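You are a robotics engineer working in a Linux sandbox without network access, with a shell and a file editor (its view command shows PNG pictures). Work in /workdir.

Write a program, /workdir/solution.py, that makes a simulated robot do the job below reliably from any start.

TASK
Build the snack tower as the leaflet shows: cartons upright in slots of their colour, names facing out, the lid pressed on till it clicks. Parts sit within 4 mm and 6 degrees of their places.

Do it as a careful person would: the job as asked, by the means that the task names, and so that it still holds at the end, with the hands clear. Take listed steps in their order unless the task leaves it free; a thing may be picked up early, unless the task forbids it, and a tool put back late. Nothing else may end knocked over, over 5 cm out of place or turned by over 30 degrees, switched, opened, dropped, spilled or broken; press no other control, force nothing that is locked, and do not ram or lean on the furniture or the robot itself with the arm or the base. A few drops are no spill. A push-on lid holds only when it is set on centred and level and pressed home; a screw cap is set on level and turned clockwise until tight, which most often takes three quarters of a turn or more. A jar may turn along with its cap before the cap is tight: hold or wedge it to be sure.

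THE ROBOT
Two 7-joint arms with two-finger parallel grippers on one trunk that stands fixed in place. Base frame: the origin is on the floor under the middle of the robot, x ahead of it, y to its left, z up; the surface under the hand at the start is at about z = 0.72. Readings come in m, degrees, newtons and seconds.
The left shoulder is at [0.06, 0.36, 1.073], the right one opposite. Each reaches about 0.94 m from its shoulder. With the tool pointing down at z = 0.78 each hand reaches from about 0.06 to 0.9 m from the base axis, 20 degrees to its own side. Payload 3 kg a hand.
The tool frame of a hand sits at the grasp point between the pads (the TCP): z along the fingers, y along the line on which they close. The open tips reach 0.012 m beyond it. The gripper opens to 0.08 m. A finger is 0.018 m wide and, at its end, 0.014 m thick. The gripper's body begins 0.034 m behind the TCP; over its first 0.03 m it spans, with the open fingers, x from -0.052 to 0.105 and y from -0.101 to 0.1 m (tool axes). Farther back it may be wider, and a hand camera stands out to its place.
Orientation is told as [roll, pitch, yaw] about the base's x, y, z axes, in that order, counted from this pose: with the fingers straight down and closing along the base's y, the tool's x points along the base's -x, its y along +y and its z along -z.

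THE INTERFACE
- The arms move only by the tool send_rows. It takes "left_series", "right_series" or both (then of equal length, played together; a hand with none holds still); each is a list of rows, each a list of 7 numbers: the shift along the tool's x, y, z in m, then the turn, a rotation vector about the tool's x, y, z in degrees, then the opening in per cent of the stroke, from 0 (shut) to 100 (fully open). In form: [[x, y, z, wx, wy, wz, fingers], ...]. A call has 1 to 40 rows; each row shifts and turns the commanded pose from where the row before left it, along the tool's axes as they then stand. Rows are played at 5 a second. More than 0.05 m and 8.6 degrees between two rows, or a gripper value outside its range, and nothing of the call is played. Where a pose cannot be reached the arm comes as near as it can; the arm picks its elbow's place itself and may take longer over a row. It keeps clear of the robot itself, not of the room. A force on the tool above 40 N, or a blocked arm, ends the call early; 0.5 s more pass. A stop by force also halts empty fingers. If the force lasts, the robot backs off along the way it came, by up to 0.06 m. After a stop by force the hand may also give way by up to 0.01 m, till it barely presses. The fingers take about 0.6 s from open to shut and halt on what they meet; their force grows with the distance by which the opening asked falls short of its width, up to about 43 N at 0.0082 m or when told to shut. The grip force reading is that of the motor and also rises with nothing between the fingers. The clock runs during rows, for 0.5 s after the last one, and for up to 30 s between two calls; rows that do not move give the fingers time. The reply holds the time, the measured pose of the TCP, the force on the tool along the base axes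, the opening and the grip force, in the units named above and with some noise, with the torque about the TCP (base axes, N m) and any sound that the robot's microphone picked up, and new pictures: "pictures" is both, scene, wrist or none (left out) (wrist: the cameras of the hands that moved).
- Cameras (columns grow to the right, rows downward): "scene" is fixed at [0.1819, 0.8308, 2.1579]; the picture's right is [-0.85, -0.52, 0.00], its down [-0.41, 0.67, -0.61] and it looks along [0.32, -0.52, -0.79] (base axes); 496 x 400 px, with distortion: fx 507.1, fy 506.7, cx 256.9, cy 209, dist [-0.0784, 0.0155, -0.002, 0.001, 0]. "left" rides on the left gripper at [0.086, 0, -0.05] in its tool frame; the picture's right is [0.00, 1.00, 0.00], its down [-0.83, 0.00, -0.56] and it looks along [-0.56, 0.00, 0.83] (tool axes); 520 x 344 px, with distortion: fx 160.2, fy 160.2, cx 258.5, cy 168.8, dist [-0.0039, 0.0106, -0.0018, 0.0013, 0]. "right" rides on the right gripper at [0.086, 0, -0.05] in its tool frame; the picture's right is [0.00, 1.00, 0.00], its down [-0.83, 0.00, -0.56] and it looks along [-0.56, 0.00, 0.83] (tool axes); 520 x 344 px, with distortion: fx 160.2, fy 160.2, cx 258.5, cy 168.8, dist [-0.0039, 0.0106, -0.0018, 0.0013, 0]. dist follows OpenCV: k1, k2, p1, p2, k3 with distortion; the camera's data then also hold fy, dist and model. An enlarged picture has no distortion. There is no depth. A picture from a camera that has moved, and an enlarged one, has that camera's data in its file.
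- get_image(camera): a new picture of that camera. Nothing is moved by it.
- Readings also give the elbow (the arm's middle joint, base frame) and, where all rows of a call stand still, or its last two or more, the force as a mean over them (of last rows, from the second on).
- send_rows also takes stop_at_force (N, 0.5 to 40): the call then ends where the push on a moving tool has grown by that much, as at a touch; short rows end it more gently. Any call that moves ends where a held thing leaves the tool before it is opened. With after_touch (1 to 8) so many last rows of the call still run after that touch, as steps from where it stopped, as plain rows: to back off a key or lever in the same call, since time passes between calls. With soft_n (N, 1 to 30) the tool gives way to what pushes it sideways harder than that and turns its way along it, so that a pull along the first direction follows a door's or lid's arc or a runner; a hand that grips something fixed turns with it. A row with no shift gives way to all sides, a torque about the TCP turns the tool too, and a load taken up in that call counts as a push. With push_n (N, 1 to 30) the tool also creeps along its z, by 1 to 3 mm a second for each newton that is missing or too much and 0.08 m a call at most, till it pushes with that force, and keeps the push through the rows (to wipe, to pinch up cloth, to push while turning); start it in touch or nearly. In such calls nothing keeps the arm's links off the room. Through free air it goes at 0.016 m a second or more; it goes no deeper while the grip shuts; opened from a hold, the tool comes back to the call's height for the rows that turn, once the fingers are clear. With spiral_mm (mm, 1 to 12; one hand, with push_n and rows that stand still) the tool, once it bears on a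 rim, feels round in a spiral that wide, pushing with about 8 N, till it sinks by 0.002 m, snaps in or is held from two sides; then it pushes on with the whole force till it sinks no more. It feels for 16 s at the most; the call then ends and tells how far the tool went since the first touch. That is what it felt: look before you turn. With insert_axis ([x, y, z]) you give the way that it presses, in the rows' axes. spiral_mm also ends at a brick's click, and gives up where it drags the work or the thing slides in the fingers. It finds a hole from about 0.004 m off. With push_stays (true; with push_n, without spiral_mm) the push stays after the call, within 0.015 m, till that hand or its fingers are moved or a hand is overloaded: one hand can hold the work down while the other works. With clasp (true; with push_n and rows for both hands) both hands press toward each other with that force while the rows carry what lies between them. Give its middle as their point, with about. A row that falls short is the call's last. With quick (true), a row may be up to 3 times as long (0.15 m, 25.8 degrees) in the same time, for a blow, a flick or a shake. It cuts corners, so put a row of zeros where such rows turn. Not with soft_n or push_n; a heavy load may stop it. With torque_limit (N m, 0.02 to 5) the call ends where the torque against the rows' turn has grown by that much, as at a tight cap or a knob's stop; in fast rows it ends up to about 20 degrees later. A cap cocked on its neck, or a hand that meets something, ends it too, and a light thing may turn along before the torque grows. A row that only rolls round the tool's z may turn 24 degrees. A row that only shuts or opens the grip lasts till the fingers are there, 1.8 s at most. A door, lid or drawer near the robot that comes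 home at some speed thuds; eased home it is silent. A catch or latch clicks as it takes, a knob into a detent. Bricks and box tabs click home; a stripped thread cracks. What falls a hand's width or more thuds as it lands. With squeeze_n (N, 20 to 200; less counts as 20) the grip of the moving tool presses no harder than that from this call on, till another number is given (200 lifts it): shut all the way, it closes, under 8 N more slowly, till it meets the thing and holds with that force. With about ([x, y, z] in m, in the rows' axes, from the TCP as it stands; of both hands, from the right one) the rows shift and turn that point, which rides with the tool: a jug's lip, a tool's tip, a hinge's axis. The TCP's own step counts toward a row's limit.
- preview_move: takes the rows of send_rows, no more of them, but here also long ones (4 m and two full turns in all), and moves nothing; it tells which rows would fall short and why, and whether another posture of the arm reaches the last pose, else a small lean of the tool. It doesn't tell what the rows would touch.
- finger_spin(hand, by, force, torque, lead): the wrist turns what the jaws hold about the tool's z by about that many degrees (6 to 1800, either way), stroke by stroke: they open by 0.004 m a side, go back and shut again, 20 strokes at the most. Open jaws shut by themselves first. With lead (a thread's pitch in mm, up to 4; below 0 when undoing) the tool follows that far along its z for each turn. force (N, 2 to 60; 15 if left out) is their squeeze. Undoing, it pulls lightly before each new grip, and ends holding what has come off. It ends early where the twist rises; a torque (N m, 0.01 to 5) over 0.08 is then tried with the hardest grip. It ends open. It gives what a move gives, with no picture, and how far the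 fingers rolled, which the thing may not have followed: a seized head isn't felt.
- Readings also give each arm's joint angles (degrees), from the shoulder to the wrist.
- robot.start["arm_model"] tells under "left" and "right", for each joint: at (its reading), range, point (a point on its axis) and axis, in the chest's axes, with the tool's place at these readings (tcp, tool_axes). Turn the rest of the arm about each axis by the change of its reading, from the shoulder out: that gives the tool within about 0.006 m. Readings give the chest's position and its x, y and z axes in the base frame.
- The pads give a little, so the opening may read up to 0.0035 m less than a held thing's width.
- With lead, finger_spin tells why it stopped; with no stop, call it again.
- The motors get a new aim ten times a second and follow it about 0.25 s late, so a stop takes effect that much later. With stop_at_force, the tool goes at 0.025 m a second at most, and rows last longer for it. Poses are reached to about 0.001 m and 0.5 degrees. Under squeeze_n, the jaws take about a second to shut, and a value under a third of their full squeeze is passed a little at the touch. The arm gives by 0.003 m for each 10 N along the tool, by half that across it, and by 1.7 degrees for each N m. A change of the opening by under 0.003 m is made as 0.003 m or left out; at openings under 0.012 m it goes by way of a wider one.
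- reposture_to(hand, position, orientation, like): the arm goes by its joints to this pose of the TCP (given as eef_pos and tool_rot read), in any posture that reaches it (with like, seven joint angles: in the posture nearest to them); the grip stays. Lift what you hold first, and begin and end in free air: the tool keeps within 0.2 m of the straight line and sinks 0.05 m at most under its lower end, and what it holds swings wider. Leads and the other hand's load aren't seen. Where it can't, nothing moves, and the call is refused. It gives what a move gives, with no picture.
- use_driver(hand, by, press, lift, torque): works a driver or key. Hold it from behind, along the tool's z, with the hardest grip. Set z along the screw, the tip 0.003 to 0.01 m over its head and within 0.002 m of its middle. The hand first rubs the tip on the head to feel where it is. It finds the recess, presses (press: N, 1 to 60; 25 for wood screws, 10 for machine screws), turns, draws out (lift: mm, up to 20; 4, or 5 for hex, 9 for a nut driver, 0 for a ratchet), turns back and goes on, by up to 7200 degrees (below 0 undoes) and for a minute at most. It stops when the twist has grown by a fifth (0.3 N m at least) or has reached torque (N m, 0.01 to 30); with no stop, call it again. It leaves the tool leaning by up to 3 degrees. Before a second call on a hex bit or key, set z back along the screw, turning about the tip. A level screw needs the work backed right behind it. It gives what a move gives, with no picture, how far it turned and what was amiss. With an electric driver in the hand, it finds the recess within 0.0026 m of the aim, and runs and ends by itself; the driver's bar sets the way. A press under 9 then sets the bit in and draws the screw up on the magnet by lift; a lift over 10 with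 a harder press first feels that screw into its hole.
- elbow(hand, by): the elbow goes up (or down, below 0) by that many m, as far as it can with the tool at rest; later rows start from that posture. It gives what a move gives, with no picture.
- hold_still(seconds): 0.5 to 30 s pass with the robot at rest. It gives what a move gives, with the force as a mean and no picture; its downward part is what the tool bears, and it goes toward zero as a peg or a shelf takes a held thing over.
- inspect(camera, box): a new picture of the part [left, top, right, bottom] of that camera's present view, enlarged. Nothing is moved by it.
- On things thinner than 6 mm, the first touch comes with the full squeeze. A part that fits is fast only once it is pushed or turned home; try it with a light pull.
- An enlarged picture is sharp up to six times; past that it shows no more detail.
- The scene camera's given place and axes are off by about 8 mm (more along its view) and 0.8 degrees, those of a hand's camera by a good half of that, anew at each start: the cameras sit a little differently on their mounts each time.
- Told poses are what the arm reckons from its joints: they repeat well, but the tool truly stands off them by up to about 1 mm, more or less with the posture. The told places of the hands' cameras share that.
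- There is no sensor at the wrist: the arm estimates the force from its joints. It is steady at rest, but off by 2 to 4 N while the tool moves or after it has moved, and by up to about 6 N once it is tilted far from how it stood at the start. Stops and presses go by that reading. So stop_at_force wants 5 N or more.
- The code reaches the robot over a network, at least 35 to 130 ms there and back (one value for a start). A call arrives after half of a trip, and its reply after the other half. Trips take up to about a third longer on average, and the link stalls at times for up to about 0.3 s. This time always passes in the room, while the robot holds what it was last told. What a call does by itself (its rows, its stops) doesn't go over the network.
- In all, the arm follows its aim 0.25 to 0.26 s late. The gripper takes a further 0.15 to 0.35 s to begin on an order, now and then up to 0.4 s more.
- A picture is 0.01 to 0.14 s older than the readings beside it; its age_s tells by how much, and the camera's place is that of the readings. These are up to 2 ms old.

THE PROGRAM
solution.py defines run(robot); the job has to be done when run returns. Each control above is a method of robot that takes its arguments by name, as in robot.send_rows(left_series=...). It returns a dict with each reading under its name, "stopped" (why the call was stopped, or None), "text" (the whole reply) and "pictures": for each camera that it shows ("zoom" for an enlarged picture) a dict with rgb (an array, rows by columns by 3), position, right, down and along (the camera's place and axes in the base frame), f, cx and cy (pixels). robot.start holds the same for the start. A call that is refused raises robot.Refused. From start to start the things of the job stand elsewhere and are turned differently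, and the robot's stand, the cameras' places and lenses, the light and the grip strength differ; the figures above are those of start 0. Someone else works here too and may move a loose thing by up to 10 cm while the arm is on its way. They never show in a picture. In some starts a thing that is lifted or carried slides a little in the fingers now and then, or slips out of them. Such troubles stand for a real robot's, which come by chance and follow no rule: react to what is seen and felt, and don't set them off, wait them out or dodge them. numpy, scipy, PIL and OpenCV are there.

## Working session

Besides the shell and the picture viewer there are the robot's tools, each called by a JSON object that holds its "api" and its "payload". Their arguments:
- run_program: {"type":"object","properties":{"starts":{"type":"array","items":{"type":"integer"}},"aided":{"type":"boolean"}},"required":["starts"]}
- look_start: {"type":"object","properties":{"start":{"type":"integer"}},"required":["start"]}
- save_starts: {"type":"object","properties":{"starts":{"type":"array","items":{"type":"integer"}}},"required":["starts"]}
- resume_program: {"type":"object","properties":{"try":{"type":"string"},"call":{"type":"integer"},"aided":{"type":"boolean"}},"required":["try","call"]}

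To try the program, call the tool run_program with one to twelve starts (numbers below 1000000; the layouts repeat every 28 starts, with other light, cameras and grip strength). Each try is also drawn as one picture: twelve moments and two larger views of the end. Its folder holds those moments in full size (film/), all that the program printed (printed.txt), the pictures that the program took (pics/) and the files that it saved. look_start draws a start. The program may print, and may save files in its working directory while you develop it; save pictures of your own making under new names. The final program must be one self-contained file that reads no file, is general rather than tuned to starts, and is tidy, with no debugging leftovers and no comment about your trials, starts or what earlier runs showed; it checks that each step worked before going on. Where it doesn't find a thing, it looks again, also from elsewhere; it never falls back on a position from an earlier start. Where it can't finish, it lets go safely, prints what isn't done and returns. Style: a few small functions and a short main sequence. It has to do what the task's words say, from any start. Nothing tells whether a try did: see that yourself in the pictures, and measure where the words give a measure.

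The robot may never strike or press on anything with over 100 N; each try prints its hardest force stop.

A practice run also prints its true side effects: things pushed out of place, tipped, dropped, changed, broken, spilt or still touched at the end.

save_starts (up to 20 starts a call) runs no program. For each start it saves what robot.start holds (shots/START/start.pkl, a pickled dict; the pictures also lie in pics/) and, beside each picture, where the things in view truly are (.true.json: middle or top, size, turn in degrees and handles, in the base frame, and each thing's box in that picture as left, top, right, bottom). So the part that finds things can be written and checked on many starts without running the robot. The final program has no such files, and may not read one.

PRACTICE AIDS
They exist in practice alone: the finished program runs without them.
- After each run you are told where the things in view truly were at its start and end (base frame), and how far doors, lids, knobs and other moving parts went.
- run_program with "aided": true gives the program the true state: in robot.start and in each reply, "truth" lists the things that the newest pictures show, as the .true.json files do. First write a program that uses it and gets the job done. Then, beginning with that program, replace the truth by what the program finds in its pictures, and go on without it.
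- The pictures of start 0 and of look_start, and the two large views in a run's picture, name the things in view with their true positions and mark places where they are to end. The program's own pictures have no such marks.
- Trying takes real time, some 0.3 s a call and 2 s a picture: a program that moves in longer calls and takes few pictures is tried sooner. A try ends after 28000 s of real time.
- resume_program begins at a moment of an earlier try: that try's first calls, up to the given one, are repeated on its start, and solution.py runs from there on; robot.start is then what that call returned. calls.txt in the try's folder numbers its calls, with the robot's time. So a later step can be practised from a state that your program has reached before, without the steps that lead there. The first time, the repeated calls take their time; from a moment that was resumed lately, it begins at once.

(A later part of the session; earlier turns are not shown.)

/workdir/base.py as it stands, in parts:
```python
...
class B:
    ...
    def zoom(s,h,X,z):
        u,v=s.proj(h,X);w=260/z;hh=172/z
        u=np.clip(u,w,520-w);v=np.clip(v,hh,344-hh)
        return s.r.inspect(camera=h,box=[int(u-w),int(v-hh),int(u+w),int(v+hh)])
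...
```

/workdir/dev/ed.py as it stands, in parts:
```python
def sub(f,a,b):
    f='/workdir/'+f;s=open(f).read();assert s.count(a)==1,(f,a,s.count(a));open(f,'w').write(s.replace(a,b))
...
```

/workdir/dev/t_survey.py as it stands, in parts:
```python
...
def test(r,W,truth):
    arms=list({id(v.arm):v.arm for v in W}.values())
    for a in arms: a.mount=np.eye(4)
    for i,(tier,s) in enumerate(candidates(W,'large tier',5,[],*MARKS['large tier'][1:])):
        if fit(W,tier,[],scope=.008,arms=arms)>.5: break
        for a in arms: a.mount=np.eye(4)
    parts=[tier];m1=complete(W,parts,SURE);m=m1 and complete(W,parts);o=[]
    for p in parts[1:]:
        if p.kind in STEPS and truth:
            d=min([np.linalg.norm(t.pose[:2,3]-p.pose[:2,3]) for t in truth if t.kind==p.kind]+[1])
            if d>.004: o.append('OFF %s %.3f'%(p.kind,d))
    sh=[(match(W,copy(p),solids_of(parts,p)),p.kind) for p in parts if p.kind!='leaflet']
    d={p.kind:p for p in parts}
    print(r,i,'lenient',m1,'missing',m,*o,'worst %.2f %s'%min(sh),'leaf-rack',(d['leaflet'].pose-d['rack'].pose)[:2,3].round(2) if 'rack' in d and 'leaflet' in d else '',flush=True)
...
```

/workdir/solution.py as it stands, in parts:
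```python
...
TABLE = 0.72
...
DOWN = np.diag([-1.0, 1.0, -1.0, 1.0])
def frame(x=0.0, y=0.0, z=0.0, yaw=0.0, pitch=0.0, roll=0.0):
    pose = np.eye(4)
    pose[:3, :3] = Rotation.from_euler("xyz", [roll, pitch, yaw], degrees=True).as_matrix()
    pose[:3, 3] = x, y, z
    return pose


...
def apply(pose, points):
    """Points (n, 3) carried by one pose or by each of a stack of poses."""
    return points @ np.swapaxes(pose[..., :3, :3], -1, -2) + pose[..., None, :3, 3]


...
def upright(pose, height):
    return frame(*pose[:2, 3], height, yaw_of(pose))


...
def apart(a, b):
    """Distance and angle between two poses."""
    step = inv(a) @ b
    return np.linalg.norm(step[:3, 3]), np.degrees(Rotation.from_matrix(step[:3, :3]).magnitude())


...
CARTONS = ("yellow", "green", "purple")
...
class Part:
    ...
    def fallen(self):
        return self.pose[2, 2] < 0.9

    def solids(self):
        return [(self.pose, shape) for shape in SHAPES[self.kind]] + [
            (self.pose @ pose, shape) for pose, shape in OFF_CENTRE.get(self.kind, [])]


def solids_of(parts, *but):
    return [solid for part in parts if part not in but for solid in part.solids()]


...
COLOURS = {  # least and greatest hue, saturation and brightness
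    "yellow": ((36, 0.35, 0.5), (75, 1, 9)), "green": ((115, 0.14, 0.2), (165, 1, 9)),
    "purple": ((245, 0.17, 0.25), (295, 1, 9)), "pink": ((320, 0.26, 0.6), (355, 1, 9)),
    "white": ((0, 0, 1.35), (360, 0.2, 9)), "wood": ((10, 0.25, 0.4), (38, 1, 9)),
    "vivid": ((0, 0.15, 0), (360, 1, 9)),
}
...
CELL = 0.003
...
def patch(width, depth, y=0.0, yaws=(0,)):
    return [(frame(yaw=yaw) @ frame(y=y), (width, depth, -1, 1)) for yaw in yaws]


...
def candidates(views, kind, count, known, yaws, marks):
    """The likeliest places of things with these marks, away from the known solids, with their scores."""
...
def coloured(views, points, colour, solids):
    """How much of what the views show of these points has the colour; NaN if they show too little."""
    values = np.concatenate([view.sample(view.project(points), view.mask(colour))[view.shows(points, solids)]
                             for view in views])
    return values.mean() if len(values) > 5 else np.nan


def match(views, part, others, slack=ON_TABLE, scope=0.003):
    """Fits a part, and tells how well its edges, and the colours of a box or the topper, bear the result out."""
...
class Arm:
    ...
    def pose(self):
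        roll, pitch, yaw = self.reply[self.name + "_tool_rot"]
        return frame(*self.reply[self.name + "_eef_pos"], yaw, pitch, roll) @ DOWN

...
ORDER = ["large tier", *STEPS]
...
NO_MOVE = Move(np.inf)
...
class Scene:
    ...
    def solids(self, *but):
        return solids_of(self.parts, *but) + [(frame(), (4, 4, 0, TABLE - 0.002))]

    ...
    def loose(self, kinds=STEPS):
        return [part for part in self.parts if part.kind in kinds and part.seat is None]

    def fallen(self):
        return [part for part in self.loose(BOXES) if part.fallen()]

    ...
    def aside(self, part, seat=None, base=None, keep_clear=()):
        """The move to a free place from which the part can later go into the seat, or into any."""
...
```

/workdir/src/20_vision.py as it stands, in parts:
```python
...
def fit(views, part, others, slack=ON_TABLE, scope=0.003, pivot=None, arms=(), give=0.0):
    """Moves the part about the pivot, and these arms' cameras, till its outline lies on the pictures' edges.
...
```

```bash
cd /workdir/dev && python3 - <<'EOF'
s=open('t_survey.py').read()
s=s.replace("        if fit(W,tier,[],scope=.008","        fit(W,tier,[],scope=.012,arms=arms)\n        if fit(W,tier,[],scope=.008")
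open('t_survey.py','w').write(s)
EOF
OMP_NUM_THREADS=1 python3 t_survey.py 033_start87 038_start27 038_start21 036_start14; head -60 ../runs/038_start27/calls.txt | grep -c inspect; sed -n 126p ../src/60_job.py; python3 - <<'EOF'
import cv2,glob,numpy as np
F=sorted(glob.glob('../runs/038_start27/pics/*zoom.png'))[:12]
ims=[]
for f in F:
    im=cv2.resize(cv2.imread(f),(400,265));cv2.putText(im,f[-12:-9],(5,20),0,.7,(255,0,0),2);ims.append(im)
cv2.imwrite('../o.png',np.vstack([np.hstack(ims[i:i+4]) for i in range(0,12,4)]))
EOF
```

```text
033_start87 0 lenient [] missing [] worst 0.84 topper leaf-rack [0.23 0.36]
038_start27 1 lenient [] missing [] worst 0.82 small tier leaf-rack [0.24 0.46]
038_start21 0 lenient ['rack'] missing [] worst 0.59 rack leaf-rack [0.23 0.37]
036_start14 0 lenient ['rack'] missing [] worst 0.63 rack leaf-rack [0.23 0.34]
25
            if any(match(views, Part(part.kind, pose @ frame(x=x / 100)), others) > share + 0.12 for x in (-3, -2, -1, 1, 2, 3)):
```

View /workdir/o.png

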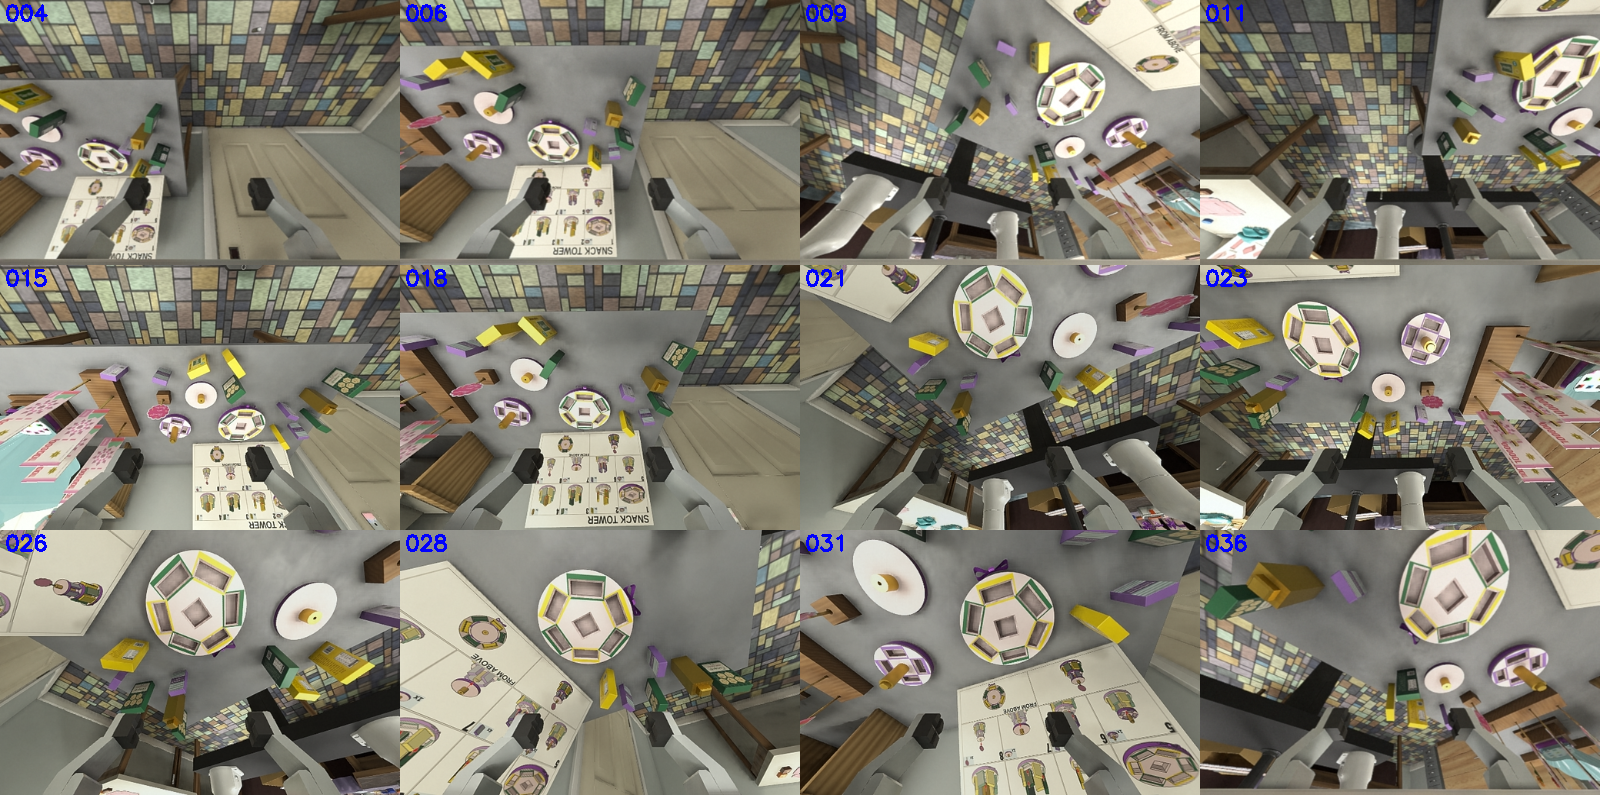

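```bash
cd /workdir && awk 'length > 120 {print FILENAME": "FNR": "length}' src/*.py; cat mk.sh; wc -l src/*.py solution.py; sed -n 1,400p src/60_job.py
```

```text
src/20_vision.py: 64: 121
src/25_find.py: 4: 123
src/25_find.py: 146: 123
src/25_find.py: 171: 121
src/40_arm.py: 118: 123
src/50_plan.py: 30: 124
src/50_plan.py: 176: 122
src/50_plan.py: 181: 122
src/60_job.py: 124: 128
src/60_job.py: 126: 129
src/60_job.py: 172: 122
src/60_job.py: 214: 122
src/60_job.py: 233: 123
#!/bin/bash
cd /workdir; cat src/[1-6]*.py > solution.py; [ "$1" = final ] || cat dev/trace.py >> solution.py; python3 -m py_compile solution.py && wc -l solution.py
   163 src/10_geometry.py
   187 src/20_vision.py
   214 src/25_find.py
    93 src/30_reach.py
   155 src/40_arm.py
   252 src/50_plan.py
   410 src/60_job.py
  1474 solution.py
  2948 total
# ---------------------------------------------------------------- the job

HOVER = 0.045
SURE = 0.68  # a box whose outline shows less well in a survey may be lying or leaning
OVERVIEW = [(0.52, 0.28, 0), (0.6, 0.06, 0), (0.75, 0.08, -150), (0.8, 0.3, -180)]  # x, y, yaw of the left hand
SHIFTS = 0, 0.08, -0.08  # how far to the side of these places the hands look in each round
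ANYTHING = [(frame(), (4, 4, 0, 0.99))]  # the space in which things on the table may be
IN_HAND = np.array([0.002, 0.001, 0.004, 0.01, 0.06, 0.03])  # how far a round part may have moved in the fingers
SUNK = np.array([0.0003, 0.001, 0.005, 0.01, 0.005, 0.03])  # a box or the topper shows either that it sank
SWUNG = np.array([0.002, 0.001, 0.0005, 0.01, 0.04, 0.03])  # or, once a touch has told its height, that it swung
PIVOTED = np.array([0.003, 0.002, 0.003, 0.03, 0.15, 0.03])  # one that lay may hang askew
IN_SEAT = np.array([0.002, 0.002, 0.0005, 0.02, 0.02, 0.08])
TRIES = [(0, 0), (0, 0), (0.002, 0), (-0.002, 0), (0, 0.002), (0, -0.002), (0.004, 0), (-0.004, 0)]  # y: along the grip


class Job:
    def __init__(self, robot):
        self.arms = {side: Arm(robot, name) for name, side in SIDES.items()}
        self.scene, self.missing, self.moves = None, [], 0
        self.doubted = []  # places where a part seemed to be missing

    def solids(self, *but):
        return self.scene.solids(*but) if self.scene else ANYTHING

    def call_up(self, side):
        """The arm of that side, with the other one out of its way."""
        other = self.arms[-side]
        if apart(other.aim, other.home)[0] > 0.02:
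            other.travel(other.home, self.solids())
        return self.arms[side]

    # ------------------------------------------------------------ looking

    def overview(self, shift):
        views = []
        for side in sorted(self.arms, key=lambda side: -apart(self.arms[side].aim, self.arms[side].home)[0]):
            arm = self.call_up(side)
            if arm.aim[2, 3] < 0.99:
                arm.travel(within_reach(side, [raised(arm.aim, 0.99 - arm.aim[2, 3])])[0], self.solids())
            arm.opening = 0.08
            for x, y, yaw in OVERVIEW:
                arm.travel(frame(x - abs(shift) / 2, side * (y + shift), 1.04, side * yaw) @ DOWN, ANYTHING)
                views.append(arm.look())
            arm.grey = table_grey(views[-len(OVERVIEW):]) if arm.grey is None else arm.grey
        return views

    def calibrate(self, views):
        """Finds the large tier, and by it how the cameras truly sit."""
        arms = list(self.arms.values())
        for tier, _ in candidates(views, "large tier", 5, [], *MARKS["large tier"][1:]):
            fit(views, tier, [], scope=0.012, arms=arms)
            if fit(views, tier, [], scope=0.008, arms=arms) > 0.5:
                return tier
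            for arm in arms:
                arm.mount = np.eye(4)
        return None

    def first_survey(self):
        views, missing = [], ["large tier"]
        for shift in SHIFTS:
            views = views[-2 * len(OVERVIEW):] + self.overview(shift)
            if tier := self.calibrate(views):
                parts = [tier]
                if not (missing := complete(views, parts, SURE) and complete(views, parts)):
                    break
        else:
            raise Stuck("not found: " + ", ".join(missing))
        self.scene = Scene(parts)
        parts.append(Part("stand", raised(self.scene.one("topper").pose, -0.006)))
        for side in (views[-1].arm.side, -views[-1].arm.side):
            arm = self.call_up(side)
            for yaw in (-140, -60, 20):
                pose = frame(*tier.pose[:2, 3], 0.94, side * yaw) @ DOWN @ frame(x=-0.03)
                pose = within_reach(side, [pose], 0.01)[0]
                if clearance(side, pose[None], arm.balls(), self.solids())[0] > 0.02:
                    arm.travel(pose, self.solids())
                    views.append(arm.look())
        share = fit(views, tier, solids_of(parts, tier), arms=list(self.arms.values()))
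        face_bow(views, tier, solids_of(parts, tier))
        if share < 0.6 or self.update(views):
            self.survey()

    def update(self, views):
        """Measures every part anew, and searches for those that have left their places; names the missing."""
        scene, parts, tier = self.scene, self.scene.parts, self.scene.one("large tier")
        if not self.confirm(views, tier):
            if not (found := find(views, tier.kind, 1, [])):
                return [tier.kind]
            face_bow(views, found[0], solids_of(scene.loose()))
            scene.shift(tier, found[0].pose)
        parts[:] = [part for part in parts if part.kind not in STEPS or (
            self.confirm(views, part, SURE) if part.seat is None else not self.likeness(views, part)[0] < 0.3)]
        for kind in complete(views, parts, SURE):
            if kind in BOXES:
                parts += find_fallen(views, kind, solids_of(parts), scene.ground)
            elif kind == "topper":
                parts += find_fallen_topper(views, solids_of(parts))
        missing = complete(views, parts)
        for part in scene.loose():
            if part.kind == "topper" and not part.fallen():
                scene.one("stand").pose = upright(part.pose, TABLE)
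            if part.kind in CARTONS and not part.fallen():
                read_print(views, part, solids_of(parts))
        return missing

    def survey(self):
        """Looks from more and more places till all parts are found, or fallen ones that may hide the rest."""
        views = []
        for shift in SHIFTS:
            views = views[-2 * len(OVERVIEW):] + self.overview(shift)
            self.missing = self.update(views)
            if not self.missing or self.scene.fallen() and "topper" not in self.missing:
                return
        raise Stuck("not found: " + ", ".join(self.missing))

    def likeness(self, views, part, slack=ON_TABLE, scope=0.003):
        """How well the views bear out the part about where it was, and the pose that they show."""
        twin = copy(part)
        return match(views, twin, solids_of(self.scene.parts, part), slack, scope), twin.pose

    def confirm(self, views, part, least=0.5):
        """Whether the part is still about where it was; if so, its pose is refined."""
        share, pose = self.likeness(views, part, LEANING if part.kind == "topper" else ON_TABLE)
        if part.kind in CARTONS and not part.fallen() and share < 0.85:  # its long edges also fit where it has moved along them
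            others = solids_of(self.scene.parts, part)
            if any(match(views, Part(part.kind, pose @ frame(x=x / 100)), others) > share + 0.12 for x in (-3, -2, -1, 1, 2, 3)):
                return False
        if share > max(least, 0.55):
            self.scene.shift(part, pose)
        return not share <= least

    def doubt(self, part):
        """Raises Surprise for a part that a view missed, unless a survey has since found it in that very place."""
        if all(apart(part.pose, place)[0] > 0.005 for place in self.doubted):
            self.doubted.append(part.pose)
            raise Surprise(f"the {part.kind} is not where it was")

    def check_around(self, view, *but):
        """Looks whether the parts near the hand are still where they were."""
        for part in self.scene.loose(ORDER[:-1]):
            if part not in but and apart(part.pose, view.told)[0] < 0.33:
                if self.likeness([view], part, ON_TABLE / 5, 0.002)[0] < 0.25:
                    self.doubt(part)

    def vantage(self, arm, poses, points, otherwise):
        """Of the poses that the arm can take, the first from which it sees most of the points."""
        poses, solids = np.array(poses), self.solids(arm.load)
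        poses = poses[np.isfinite(strain(arm.side, poses)) & (clearance(arm.side, poses, arm.balls(), solids) > 0.012)]
        seen = []
        for pose in poses:
            load = Part(arm.load.kind, pose @ inv(arm.hold)).solids() if arm.load else []
            seen.append(arm.view_from(pose).shows(points, solids + load).mean())
        return next((pose for pose, share in zip(poses, seen) if share >= 0.8 * max(seen)), otherwise)

    def looks_at(self, arm, part, pose, from_sides=False):
        """The view of the part from this pose, or else, as always for the flat topper, views from both sides of it."""
        views = []
        for aside in (0.045, -0.045) if from_sides or part.kind == "topper" else ():
            poses = [raised(pose, rise) @ frame(y=aside) for rise in (0, 0.03, 0.06)]
            arm.travel(self.vantage(arm, poses, apply(part.pose, 0.11 * UP[None]), pose), self.solids())
            views.append(arm.look())
        arm.travel(pose, self.solids())
        return views or [arm.look()]

    def study(self, part):
        """Reads a carton's print from close by; tells whether that worked."""
        width, depth, _, height = SHAPES[part.kind][0]
        spots = np.array(list(product((-0.3 * width, 0.3 * width), [-depth / 2], (0.25 * height, 0.6 * height))))
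        for pose in sorted((part.pose, part.pose @ frame(yaw=180)), key=lambda pose: pose[2, 1]) * 2:
            face = apply(pose, spots)
            front = frame(*face.mean(0)[:2], TABLE, np.degrees(np.arctan2(-pose[0, 1], pose[1, 1])))
            poses = [front @ frame(x, -out, z, 90 + yaw) @ DOWN for z in (0.14, 0.18, 0.24) for out in (0.03, 0.08, -0.04)
                     for x in (0, -0.05, 0.05) for yaw in (0, 50, -50, 180)]
            arm = self.call_up(1 if part.pose[1, 3] > -0.05 else -1)
            arm.travel(self.vantage(arm, poses, face, arm.aim), self.solids())
            view = arm.look(face.mean(0))
            if not self.confirm([view], part):
                self.doubt(part)
            if read_print([view], part, self.solids()):
                return True
        return False

    # ------------------------------------------------------------ handling

    def reach_for(self, move):
        """Comes over the part, measures it once more and goes down around it."""
        arm, part = self.call_up(move.grip.side), move.part
        arm.opening = move.grip.width + PICK_PLAY * (part.kind != "large tier")
        hover = raised(part.pose @ move.grip.hold, HOVER)
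        views = self.looks_at(arm, part, hover)
        if not (self.confirm(views, part) or self.confirm(views + self.looks_at(arm, part, hover, True), part)):
            self.doubt(part)
        self.check_around(views[-1], part)
        goal = part.pose @ move.grip.hold
        arm.slide(raised(goal, HOVER))
        if not arm.slide(goal, 0.005, stop_at_force=8):
            arm.slide(raised(arm.aim, HOVER))
            raise Surprise(f"the hand met something on its way to the {part.kind}")
        return arm

    def slide_tier(self, move):
        """Spreads the fingers in the large tier's socket and draws it over the table."""
        arm, tier = self.reach_for(move), move.part
        arm.fingers(0.012, squeeze_n=200)
        arm.slide(move.end @ move.grip.hold, 0.005, stop_at_force=25)
        arm.fingers(0)
        tier.pose = upright(arm.pose() @ inv(move.grip.hold), TABLE)
        arm.slide(raised(arm.aim, 0.09))
        if not fit([arm.look()], tier, solids_of(self.scene.parts, tier), scope=0.007) > 0.6:
            raise Surprise("the large tier did not follow")

    def take(self, move):
        arm, part, hold = self.reach_for(move), move.part, move.grip.hold
        if part.kind == "topper" and part.fallen():  # the stick is so thin that the fingertips have to feel for the table
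            arm.slide(raised(arm.aim, -0.01), 0.001, stop_at_force=5)
            hold = inv(part.pose) @ arm.pose()
        arm.grasp(part.kind, move.grip.width)
        if part.kind in BOXES and arm.gap() < move.grip.width - 0.003:  # the fingers have turned it square
            hold = frame(*hold[:3, 3], -wrap(yaw_of(hold @ DOWN), 90)) @ frame(*-hold[:3, 3]) @ hold
        arm.load, arm.hold, arm.way_back = part, hold, move._replace(end=part.pose)
        part.read &= not (part.kind in CARTONS and part.fallen())
        if not arm.holds():
            raise Surprise(f"the fingers missed the {part.kind}")
        return arm

    def measure_load(self, arm, slack=SUNK):
        """Looks how the part sits in the fingers."""
        part = arm.load
        slack = PIVOTED if part.fallen() else IN_HAND if part.kind in ROUND else slack
        view = arm.look()
        if not arm.holds():
            raise Surprise(f"the {part.kind} slipped out")
        if fit([view], part, solids_of(self.scene.parts, part), slack, 0.005, upright(arm.pose() @ DOWN, arm.pose()[2, 3]),
               give=0.001 * (part.kind in CARTONS)) > 0.55:
            arm.hold = inv(part.pose) @ arm.pose()
        part.pose = arm.pose() @ inv(arm.hold)
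        return view

    def put_down(self, arm, move, wary=True):
        """Sets the part on the table."""
        part, goal = move.part, move.end @ move.grip.hold
        arm.travel(raised(goal, 0.03), self.solids(part))
        view = self.measure_load(arm)
        if wary:
            self.check_around(view, part)
        end = move.end if part.fallen() else upright(goal @ inv(arm.hold), move.end[2, 3])
        arm.slide(raised(end @ arm.hold, 0.025))
        arm.slide(raised(end @ arm.hold, -0.0005), 0.004, stop_at_force=6)
        self.let_go(arm, move.grip.width + PICK_PLAY)
        part.pose = end
        if not self.confirm([arm.look()], part) and wary:
            self.doubt(part)

    def bring(self, arm, move):
        """Carries the part over its seat, and measures both."""
        part = move.part
        holder, depth = self.scene.one(STEPS[part.kind][0]), STEPS[part.kind][2]
        pose = raised(move.end @ arm.hold, SHAPES[part.kind][0][3] + 0.008 if part.kind in BOXES else depth + 0.035)
        if part.kind in ROUND:  # they hide what is under them
            poses = [frame(yaw=turn) @ frame(x=out) @ frame(yaw=-turn) @ raised(pose, rise) for out in (0, 0.09, 0.13)
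                     for rise in (0, 0.03) for turn in range(0, 360, 30) if out or not turn]
            pose = self.vantage(arm, poses, apply(holder.pose, outline(holder)[0][:, 0]), pose)
        arm.travel(pose, self.solids(part))
        if not self.confirm([self.measure_load(arm)], holder, 0.35):
            self.doubt(holder)

    def insert(self, arm, holder, seat, depth):
        """Lowers the part into its seat by feel; returns how much it stops short."""
        part = arm.load
        goal = holder.pose @ seat @ arm.hold
        arm.travel(raised(goal, max(arm.aim[2, 3] - goal[2, 3], depth + 0.008)), self.solids(part))
        arm.slide(raised(goal, depth + 0.015), 0.005, stop_at_force=8)
        view = self.measure_load(arm)
        hold = arm.hold
        for x, y in TRIES:
            if part.kind == "topper":
                self.confirm([view], holder)
            goal = holder.pose @ seat @ arm.hold
            goal = frame(*frame(yaw=yaw_of(goal @ DOWN))[:2, :2] @ (x, y)) @ goal
            arm.slide(raised(goal, depth + 0.005), 0.005, stop_at_force=8)
            arm.slide(raised(goal, {"lid": 0.001, "topper": -0.002}.get(part.kind, 0)), 0.003, stop_at_force=6)
            short = arm.pose()[2, 3] - goal[2, 3]
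            if short < max(depth - 0.005, 0.0045):
                return short
            early = short - depth + 0.0015
            arm.hold = hold = raised(hold, early - np.clip(early, -0.002, 0.002))
            arm.slide(raised(arm.aim, 0.02))
            view = self.measure_load(arm, SWUNG)
        raise Surprise(f"the {part.kind} did not go in")

    def press(self, arm, goal):
        """Presses the lid harder and harder till it clicks."""
        rest, arm.heard = arm.force(), ""
        for depth in np.arange(0, 0.016, 0.001):
            arm.play([raised(goal, -depth)] * 2)
            if "snap" in arm.heard or arm.force() - rest > 31:
                break
        arm.slide(goal)
        if "snap" not in arm.heard:
            raise Stuck("the lid did not click")

    def put_in(self, arm, move):
        """Sets the part into its seat in the tower, and looks whether it sits right."""
        part, grip = move.part, move.grip
        holder_kind, seats, depth = STEPS[part.kind]
        holder = self.scene.one(holder_kind)
        seat = inv(holder.pose) @ move.end
        self.bring(arm, move)
        short = self.insert(arm, holder, seat, depth)
        if not arm.holds():
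            raise Surprise(f"the {part.kind} slipped out")
        if part.kind == "lid":
            self.press(arm, holder.pose @ seat @ arm.hold)
        elif short > 0.002:  # it sticks half way: let it sink by itself, and set it straight
            arm.fingers(grip.width + RELEASE_PLAY)
            arm.slide(holder.pose @ seat @ grip.hold, 0.004, stop_at_force=6)
            arm.grasp(part.kind, grip.width)
        self.let_go(arm, grip.width + RELEASE_PLAY)
        part.pose, part.seat = holder.pose @ seats[move.seat], move.seat
        share, pose = self.likeness(self.looks_at(arm, part, arm.aim), part, IN_SEAT)
        off, angle = apart(part.pose, pose)
        if share < 0.4 or off > 0.004 or angle > 6:
            raise Surprise(f"the {part.kind} does not sit right")

    def let_go(self, arm, opening):
        part, arm.load = arm.load, None
        part.pose = arm.pose() @ inv(arm.hold)
        arm.fingers(opening)
        if part.kind == "topper":  # its card may be right over the fingertips
            arm.slide(arm.aim @ frame(z=-0.02), 0.005)
        arm.slide(raised(arm.aim, HOVER), 0.01)

    def carry_out(self, move):
        self.moves += 1
        if move.cost == np.inf or self.moves > 50:
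            raise Stuck("no way to move the next part")
        arm = self.take(move)
        (self.put_down if move.seat is None else self.put_in)(arm, move)

    def empty_hands(self):
        """Stands what a hand still holds back where it came from."""
        for arm in self.arms.values():
            if arm.load and arm.holds():
                self.put_down(arm, arm.way_back, wary=False)
            arm.load = None

    # ------------------------------------------------------------ the steps

    def stand_up(self):
        while fallen := self.scene.fallen():
            for part in fallen:
                if not part.read:
                    self.study(part)
            self.carry_out(cheapest(map(self.scene.stand_up, fallen)))
        if self.missing:
            raise Surprise("still missing: " + ", ".join(self.missing))

    def place_tier(self):
        move, in_way = self.scene.tier_move()
        for part in in_way:
            self.carry_out(self.scene.aside(part, None, move.end, move.part.solids()))
        if move.part:
            self.slide_tier(move)

    def fill(self, kind):
        while self.scene.open_seats(kind):
            if not all(part.read or self.study(part) for part in self.scene.loose([kind])):
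                raise Surprise(f"the print on a {kind} carton can't be read")
            self.carry_out(self.scene.rescue(kind) or self.scene.next_move(kind))

    def build(self):
        """Takes the leaflet's steps; after a surprise it looks at everything anew and goes on."""
        for attempt in range(15):
            try:
                if attempt:
                    self.empty_hands()
                    self.survey()
                self.stand_up()
                if len(self.scene.built()) == 1:
                    self.place_tier()
                for kind in STEPS:
                    self.fill(kind)
                return
            except Surprise as surprise:
                print("Looking again:", surprise)
        raise Stuck("too much went wrong")

    def withdraw(self):
        """Lets go of what the hands hold and takes them clear of the table."""
        for _ in range(3):
            with suppress(Surprise):
                self.empty_hands()
                for arm in self.arms.values():
                    arm.travel(arm.home, self.solids())
                return

    def undone(self):
        seated = [part.kind for part in self.scene.built()] if self.scene else []
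        return [kind for kind, (_, seats, _) in STEPS.items() if seated.count(kind) < len(seats)]
```

```bash
cd /workdir && sed -n 400,412p src/60_job.py; for s in "20_vision.py 64" "25_find.py 4" "25_find.py 146" "25_find.py 171" "40_arm.py 118" "50_plan.py 30" "50_plan.py 176" "50_plan.py 181"; do set -- $s; echo "--- $1 $2"; sed -n "$(($2-1)),$(($2+1))p" src/$1; done; cat dev/ed.py
```

```text
def run(robot):
    job = Job(robot)
    try:
        job.first_survey()
        job.build()
    except (Stuck, Surprise, robot.Refused) as reason:
        print("Stopped:", reason)
    job.withdraw()
    print("Not in place: " + ", ".join(job.undone()) if job.undone() else "The tower is built.")
--- 20_vision.py 64
            balanced = cv2.GaussianBlur(self.rgb / np.float32(self.arm.grey), (0, 0), 0.6)
            self.masks[colour] = np.float32(cv2.inRange(cv2.cvtColor(balanced, cv2.COLOR_RGB2HSV), *COLOURS[colour]) > 0)
        return self.masks[colour]
--- 25_find.py 4
CELL = 0.003
AREA = np.stack(np.meshgrid(np.arange(0.3, 1.14, CELL), np.arange(-0.72, 0.52, CELL), [TABLE], indexing="ij"), -1)[:, :, 0]

--- 25_find.py 146
    best, found = 0.55, []
    spots = [spot.pose for spot, score in candidates(views, "topper", 2, known, [0], [("pink", 0.004, patch(0.054, None))])
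             if score > 0.1]
--- 25_find.py 171
    tier.pose = max((tier.pose @ frame(yaw=yaw) for yaw in (0, 120, 240)),
                    key=lambda pose: np.fmax(coloured(views, apply(pose, bow), "purple", others + tier.solids()[:1]), 0))

--- 40_arm.py 118
        if apart(self.aim, end)[0] > 0.025:
            self.reply = self.robot.reposture_to(hand=self.name, position=self.home[:3, 3].tolist(), orientation=[0, 0, 0],
                                                 like=list(self.robot.start[self.name + "_joint angles"]))
--- 50_plan.py 30
    rows = [(frame(x=shift, z=GRIPS[kind][0], yaw=turn + skew, pitch=tilt) @ DOWN,
             abs(frame(yaw=turn + skew)[:2, 1]) @ [width, depth], 2 + (tilt / 35) ** 2 + (skew / 20) ** 2 + 60 * abs(shift))
            for turn, skew, tilt in product(range(0, 360, 90), range(-30, 31, 5), range(-55, 56, 5))
--- 50_plan.py 176
        """The move that sets a neighbour aside, for that grip of the part which is easiest to free."""
        near = [other for other in self.loose(ORDER[:-1]) if other is not part and apart(other.pose, part.pose)[0] < 0.25]
        costs = np.array([efforts(grips_for(part), [part.pose], PICK_PLAY, self.solids(part, *near) + extra)[0]
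--- 50_plan.py 181
        room = [(upright(part.pose @ frame(z=0.04), TABLE), (0.24, None, 0, 1))]
        moves = [self.aside(other, keep_clear=room) if hinders.any() else NO_MOVE for other, hinders in zip(near, guilty)]
        prices = DETOUR + np.minimum([move.cost for move in moves], 6 * DETOUR)
def sub(f,a,b):
    f='/workdir/'+f;s=open(f).read();assert s.count(a)==1,(f,a,s.count(a));open(f,'w').write(s.replace(a,b))
def between(f,a,b,new):
    f='/workdir/'+f;s=open(f).read();i=s.index(a);j=s.index(b,i+1) if b else len(s);open(f,'w').write(s[:i]+new+s[j:])
G,V,F,R,A,P,J,T=['src/10_geometry.py','src/20_vision.py','src/25_find.py','src/30_reach.py','src/40_arm.py','src/50_plan.py','src/60_job.py','dev/trace.py']
```

```bash
cd /workdir && cp solution.py /tmp/before.py && cd dev && python3 - <<'E'
from ed import *
sub(V,'''            self.masks[colour] = np.float32(cv2.inRange(cv2.cvtColor(balanced, cv2.COLOR_RGB2HSV), *COLOURS[colour]) > 0)
''','''            hsv = cv2.cvtColor(balanced, cv2.COLOR_RGB2HSV)
            self.masks[colour] = np.float32(cv2.inRange(hsv, *COLOURS[colour]) > 0)
''')
sub(F,'''AREA = np.stack(np.meshgrid(np.arange(0.3, 1.14, CELL), np.arange(-0.72, 0.52, CELL), [TABLE], indexing="ij"), -1)[:, :, 0]
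''','''AREA = np.stack(np.meshgrid(np.arange(0.3, 1.14, CELL), np.arange(-0.72, 0.52, CELL), [TABLE],
                            indexing="ij"), -1)[:, :, 0]
''')
sub(F,'''    spots = [spot.pose for spot, score in candidates(views, "topper", 2, known, [0], [("pink", 0.004, patch(0.054, None))])
             if score > 0.1]
''','''    marks = [("pink", 0.004, patch(0.054, None))]
    spots = [spot.pose for spot, score in candidates(views, "topper", 2, known, [0], marks) if score > 0.1]
''')
sub(F,'''    tier.pose = max((tier.pose @ frame(yaw=yaw) for yaw in (0, 120, 240)),
                    key=lambda pose: np.fmax(coloured(views, apply(pose, bow), "purple", others + tier.solids()[:1]), 0))
''','''    solids = others + tier.solids()[:1]
    tier.pose = max((tier.pose @ frame(yaw=yaw) for yaw in (0, 120, 240)),
                    key=lambda pose: np.fmax(coloured(views, apply(pose, bow), "purple", solids), 0))
''')
sub(A,'''            self.reply = self.robot.reposture_to(hand=self.name, position=self.home[:3, 3].tolist(), orientation=[0, 0, 0],
                                                 like=list(self.robot.start[self.name + "_joint angles"]))
''','''            self.reply = self.robot.reposture_to(
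                hand=self.name, position=self.home[:3, 3].tolist(), orientation=[0, 0, 0],
                like=list(self.robot.start[self.name + "_joint angles"]))
''')
sub(P,'''             abs(frame(yaw=turn + skew)[:2, 1]) @ [width, depth], 2 + (tilt / 35) ** 2 + (skew / 20) ** 2 + 60 * abs(shift))
''','''             abs(frame(yaw=turn + skew)[:2, 1]) @ [width, depth],
             2 + (tilt / 35) ** 2 + (skew / 20) ** 2 + 60 * abs(shift))
''')
sub(P,'''        near = [other for other in self.loose(ORDER[:-1]) if other is not part and apart(other.pose, part.pose)[0] < 0.25]
''','''        near = [other for other in self.loose(ORDER[:-1])
                if other is not part and apart(other.pose, part.pose)[0] < 0.25]
''')
sub(P,'''        moves = [self.aside(other, keep_clear=room) if hinders.any() else NO_MOVE for other, hinders in zip(near, guilty)]
''','''        moves = [self.aside(other, keep_clear=room) if hinders.any() else NO_MOVE
                 for other, hinders in zip(near, guilty)]
''')
sub(J,'''        if part.kind in CARTONS and not part.fallen() and share < 0.85:  # its long edges also fit where it has moved along them
            others = solids_of(self.scene.parts, part)
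            if any(match(views, Part(part.kind, pose @ frame(x=x / 100)), others) > share + 0.12 for x in (-3, -2, -1, 1, 2, 3)):
                return False
''','''        if part.kind in CARTONS and not part.fallen() and share < 0.85:
            others = solids_of(self.scene.parts, part)  # its long edges also fit where it has moved along them
            twins = (Part(part.kind, pose @ frame(x=x / 100)) for x in (-3, -2, -1, 1, 2, 3))
            if any(match(views, twin, others) > share + 0.12 for twin in twins):
                return False
''')
sub(J,'''            poses = [front @ frame(x, -out, z, 90 + yaw) @ DOWN for z in (0.14, 0.18, 0.24) for out in (0.03, 0.08, -0.04)
                     for x in (0, -0.05, 0.05) for yaw in (0, 50, -50, 180)]
''','''            poses = [front @ frame(x, -out, z, 90 + yaw) @ DOWN for z in (0.14, 0.18, 0.24)
                     for out in (0.03, 0.08, -0.04) for x in (0, -0.05, 0.05) for yaw in (0, 50, -50, 180)]
''')
sub(J,'''        if part.kind == "topper" and part.fallen():  # the stick is so thin that the fingertips have to feel for the table
''','''        if part.kind == "topper" and part.fallen():  # its stick is so thin that the fingertips feel for the table
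''')
sub(J,'''        if fit([view], part, solids_of(self.scene.parts, part), slack, 0.005, upright(arm.pose() @ DOWN, arm.pose()[2, 3]),
               give=0.001 * (part.kind in CARTONS)) > 0.55:
''','''        pivot, give = upright(arm.pose() @ DOWN, arm.pose()[2, 3]), 0.001 * (part.kind in CARTONS)
        if fit([view], part, solids_of(self.scene.parts, part), slack, 0.005, pivot, give=give) > 0.55:
''')
E
cd /workdir && ./mk.sh final && awk 'length > 120 {print FILENAME": "FNR": "length}' solution.py; grep -n "^def fit" -A4 solution.py; python3 -m pyflakes solution.py 2>&1 | head; rm -rf src_v6; cp -r src src_v6; diff /tmp/before.py solution.py | head -120
```

```text
1482 solution.py
308:def fit(views, part, others, slack=ON_TABLE, scope=0.003, pivot=None, arms=(), give=0.0):
309-    """Moves the part about the pivot, and these arms' cameras, till its outline lies on the pictures' edges.
310-
311-    The part may be squeezed by about `give` a side along the pivot's y.
312-    Returns the share of the outline that was found; NaN where too little of it is in view.
python3.13: No module named pyflakes
227c227,228
<             self.masks[colour] = np.float32(cv2.inRange(cv2.cvtColor(balanced, cv2.COLOR_RGB2HSV), *COLOURS[colour]) > 0)
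---
>             hsv = cv2.cvtColor(balanced, cv2.COLOR_RGB2HSV)
>             self.masks[colour] = np.float32(cv2.inRange(hsv, *COLOURS[colour]) > 0)
354c355,356
< AREA = np.stack(np.meshgrid(np.arange(0.3, 1.14, CELL), np.arange(-0.72, 0.52, CELL), [TABLE], indexing="ij"), -1)[:, :, 0]
---
> AREA = np.stack(np.meshgrid(np.arange(0.3, 1.14, CELL), np.arange(-0.72, 0.52, CELL), [TABLE],
>                             indexing="ij"), -1)[:, :, 0]
496,497c498,499
<     spots = [spot.pose for spot, score in candidates(views, "topper", 2, known, [0], [("pink", 0.004, patch(0.054, None))])
<              if score > 0.1]
---
>     marks = [("pink", 0.004, patch(0.054, None))]
>     spots = [spot.pose for spot, score in candidates(views, "topper", 2, known, [0], marks) if score > 0.1]
519a522
>     solids = others + tier.solids()[:1]
521c524
<                     key=lambda pose: np.fmax(coloured(views, apply(pose, bow), "purple", others + tier.solids()[:1]), 0))
---
>                     key=lambda pose: np.fmax(coloured(views, apply(pose, bow), "purple", solids), 0))
775,776c778,780
<             self.reply = self.robot.reposture_to(hand=self.name, position=self.home[:3, 3].tolist(), orientation=[0, 0, 0],
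<                                                  like=list(self.robot.start[self.name + "_joint angles"]))
---
>             self.reply = self.robot.reposture_to(
>                 hand=self.name, position=self.home[:3, 3].tolist(), orientation=[0, 0, 0],
>                 like=list(self.robot.start[self.name + "_joint angles"]))
842c846,847
<              abs(frame(yaw=turn + skew)[:2, 1]) @ [width, depth], 2 + (tilt / 35) ** 2 + (skew / 20) ** 2 + 60 * abs(shift))
---
>              abs(frame(yaw=turn + skew)[:2, 1]) @ [width, depth],
>              2 + (tilt / 35) ** 2 + (skew / 20) ** 2 + 60 * abs(shift))
988c993,994
<         near = [other for other in self.loose(ORDER[:-1]) if other is not part and apart(other.pose, part.pose)[0] < 0.25]
---
>         near = [other for other in self.loose(ORDER[:-1])
>                 if other is not part and apart(other.pose, part.pose)[0] < 0.25]
993c999,1000
<         moves = [self.aside(other, keep_clear=room) if hinders.any() else NO_MOVE for other, hinders in zip(near, guilty)]
---
>         moves = [self.aside(other, keep_clear=room) if hinders.any() else NO_MOVE
>                  for other, hinders in zip(near, guilty)]
1188,1190c1195,1198
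<         if part.kind in CARTONS and not part.fallen() and share < 0.85:  # its long edges also fit where it has moved along them
<             others = solids_of(self.scene.parts, part)
<             if any(match(views, Part(part.kind, pose @ frame(x=x / 100)), others) > share + 0.12 for x in (-3, -2, -1, 1, 2, 3)):
---
>         if part.kind in CARTONS and not part.fallen() and share < 0.85:
>             others = solids_of(self.scene.parts, part)  # its long edges also fit where it has moved along them
>             twins = (Part(part.kind, pose @ frame(x=x / 100)) for x in (-3, -2, -1, 1, 2, 3))
>             if any(match(views, twin, others) > share + 0.12 for twin in twins):
1236,1237c1244,1245
<             poses = [front @ frame(x, -out, z, 90 + yaw) @ DOWN for z in (0.14, 0.18, 0.24) for out in (0.03, 0.08, -0.04)
<                      for x in (0, -0.05, 0.05) for yaw in (0, 50, -50, 180)]
---
>             poses = [front @ frame(x, -out, z, 90 + yaw) @ DOWN for z in (0.14, 0.18, 0.24)
>                      for out in (0.03, 0.08, -0.04) for x in (0, -0.05, 0.05) for yaw in (0, 50, -50, 180)]
1278c1286
<         if part.kind == "topper" and part.fallen():  # the stick is so thin that the fingertips have to feel for the table
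---
>         if part.kind == "topper" and part.fallen():  # its stick is so thin that the fingertips feel for the table
1297,1298c1305,1306
<         if fit([view], part, solids_of(self.scene.parts, part), slack, 0.005, upright(arm.pose() @ DOWN, arm.pose()[2, 3]),
<                give=0.001 * (part.kind in CARTONS)) > 0.55:
---
>         pivot, give = upright(arm.pose() @ DOWN, arm.pose()[2, 3]), 0.001 * (part.kind in CARTONS)
>         if fit([view], part, solids_of(self.scene.parts, part), slack, 0.005, pivot, give=give) > 0.55:
```

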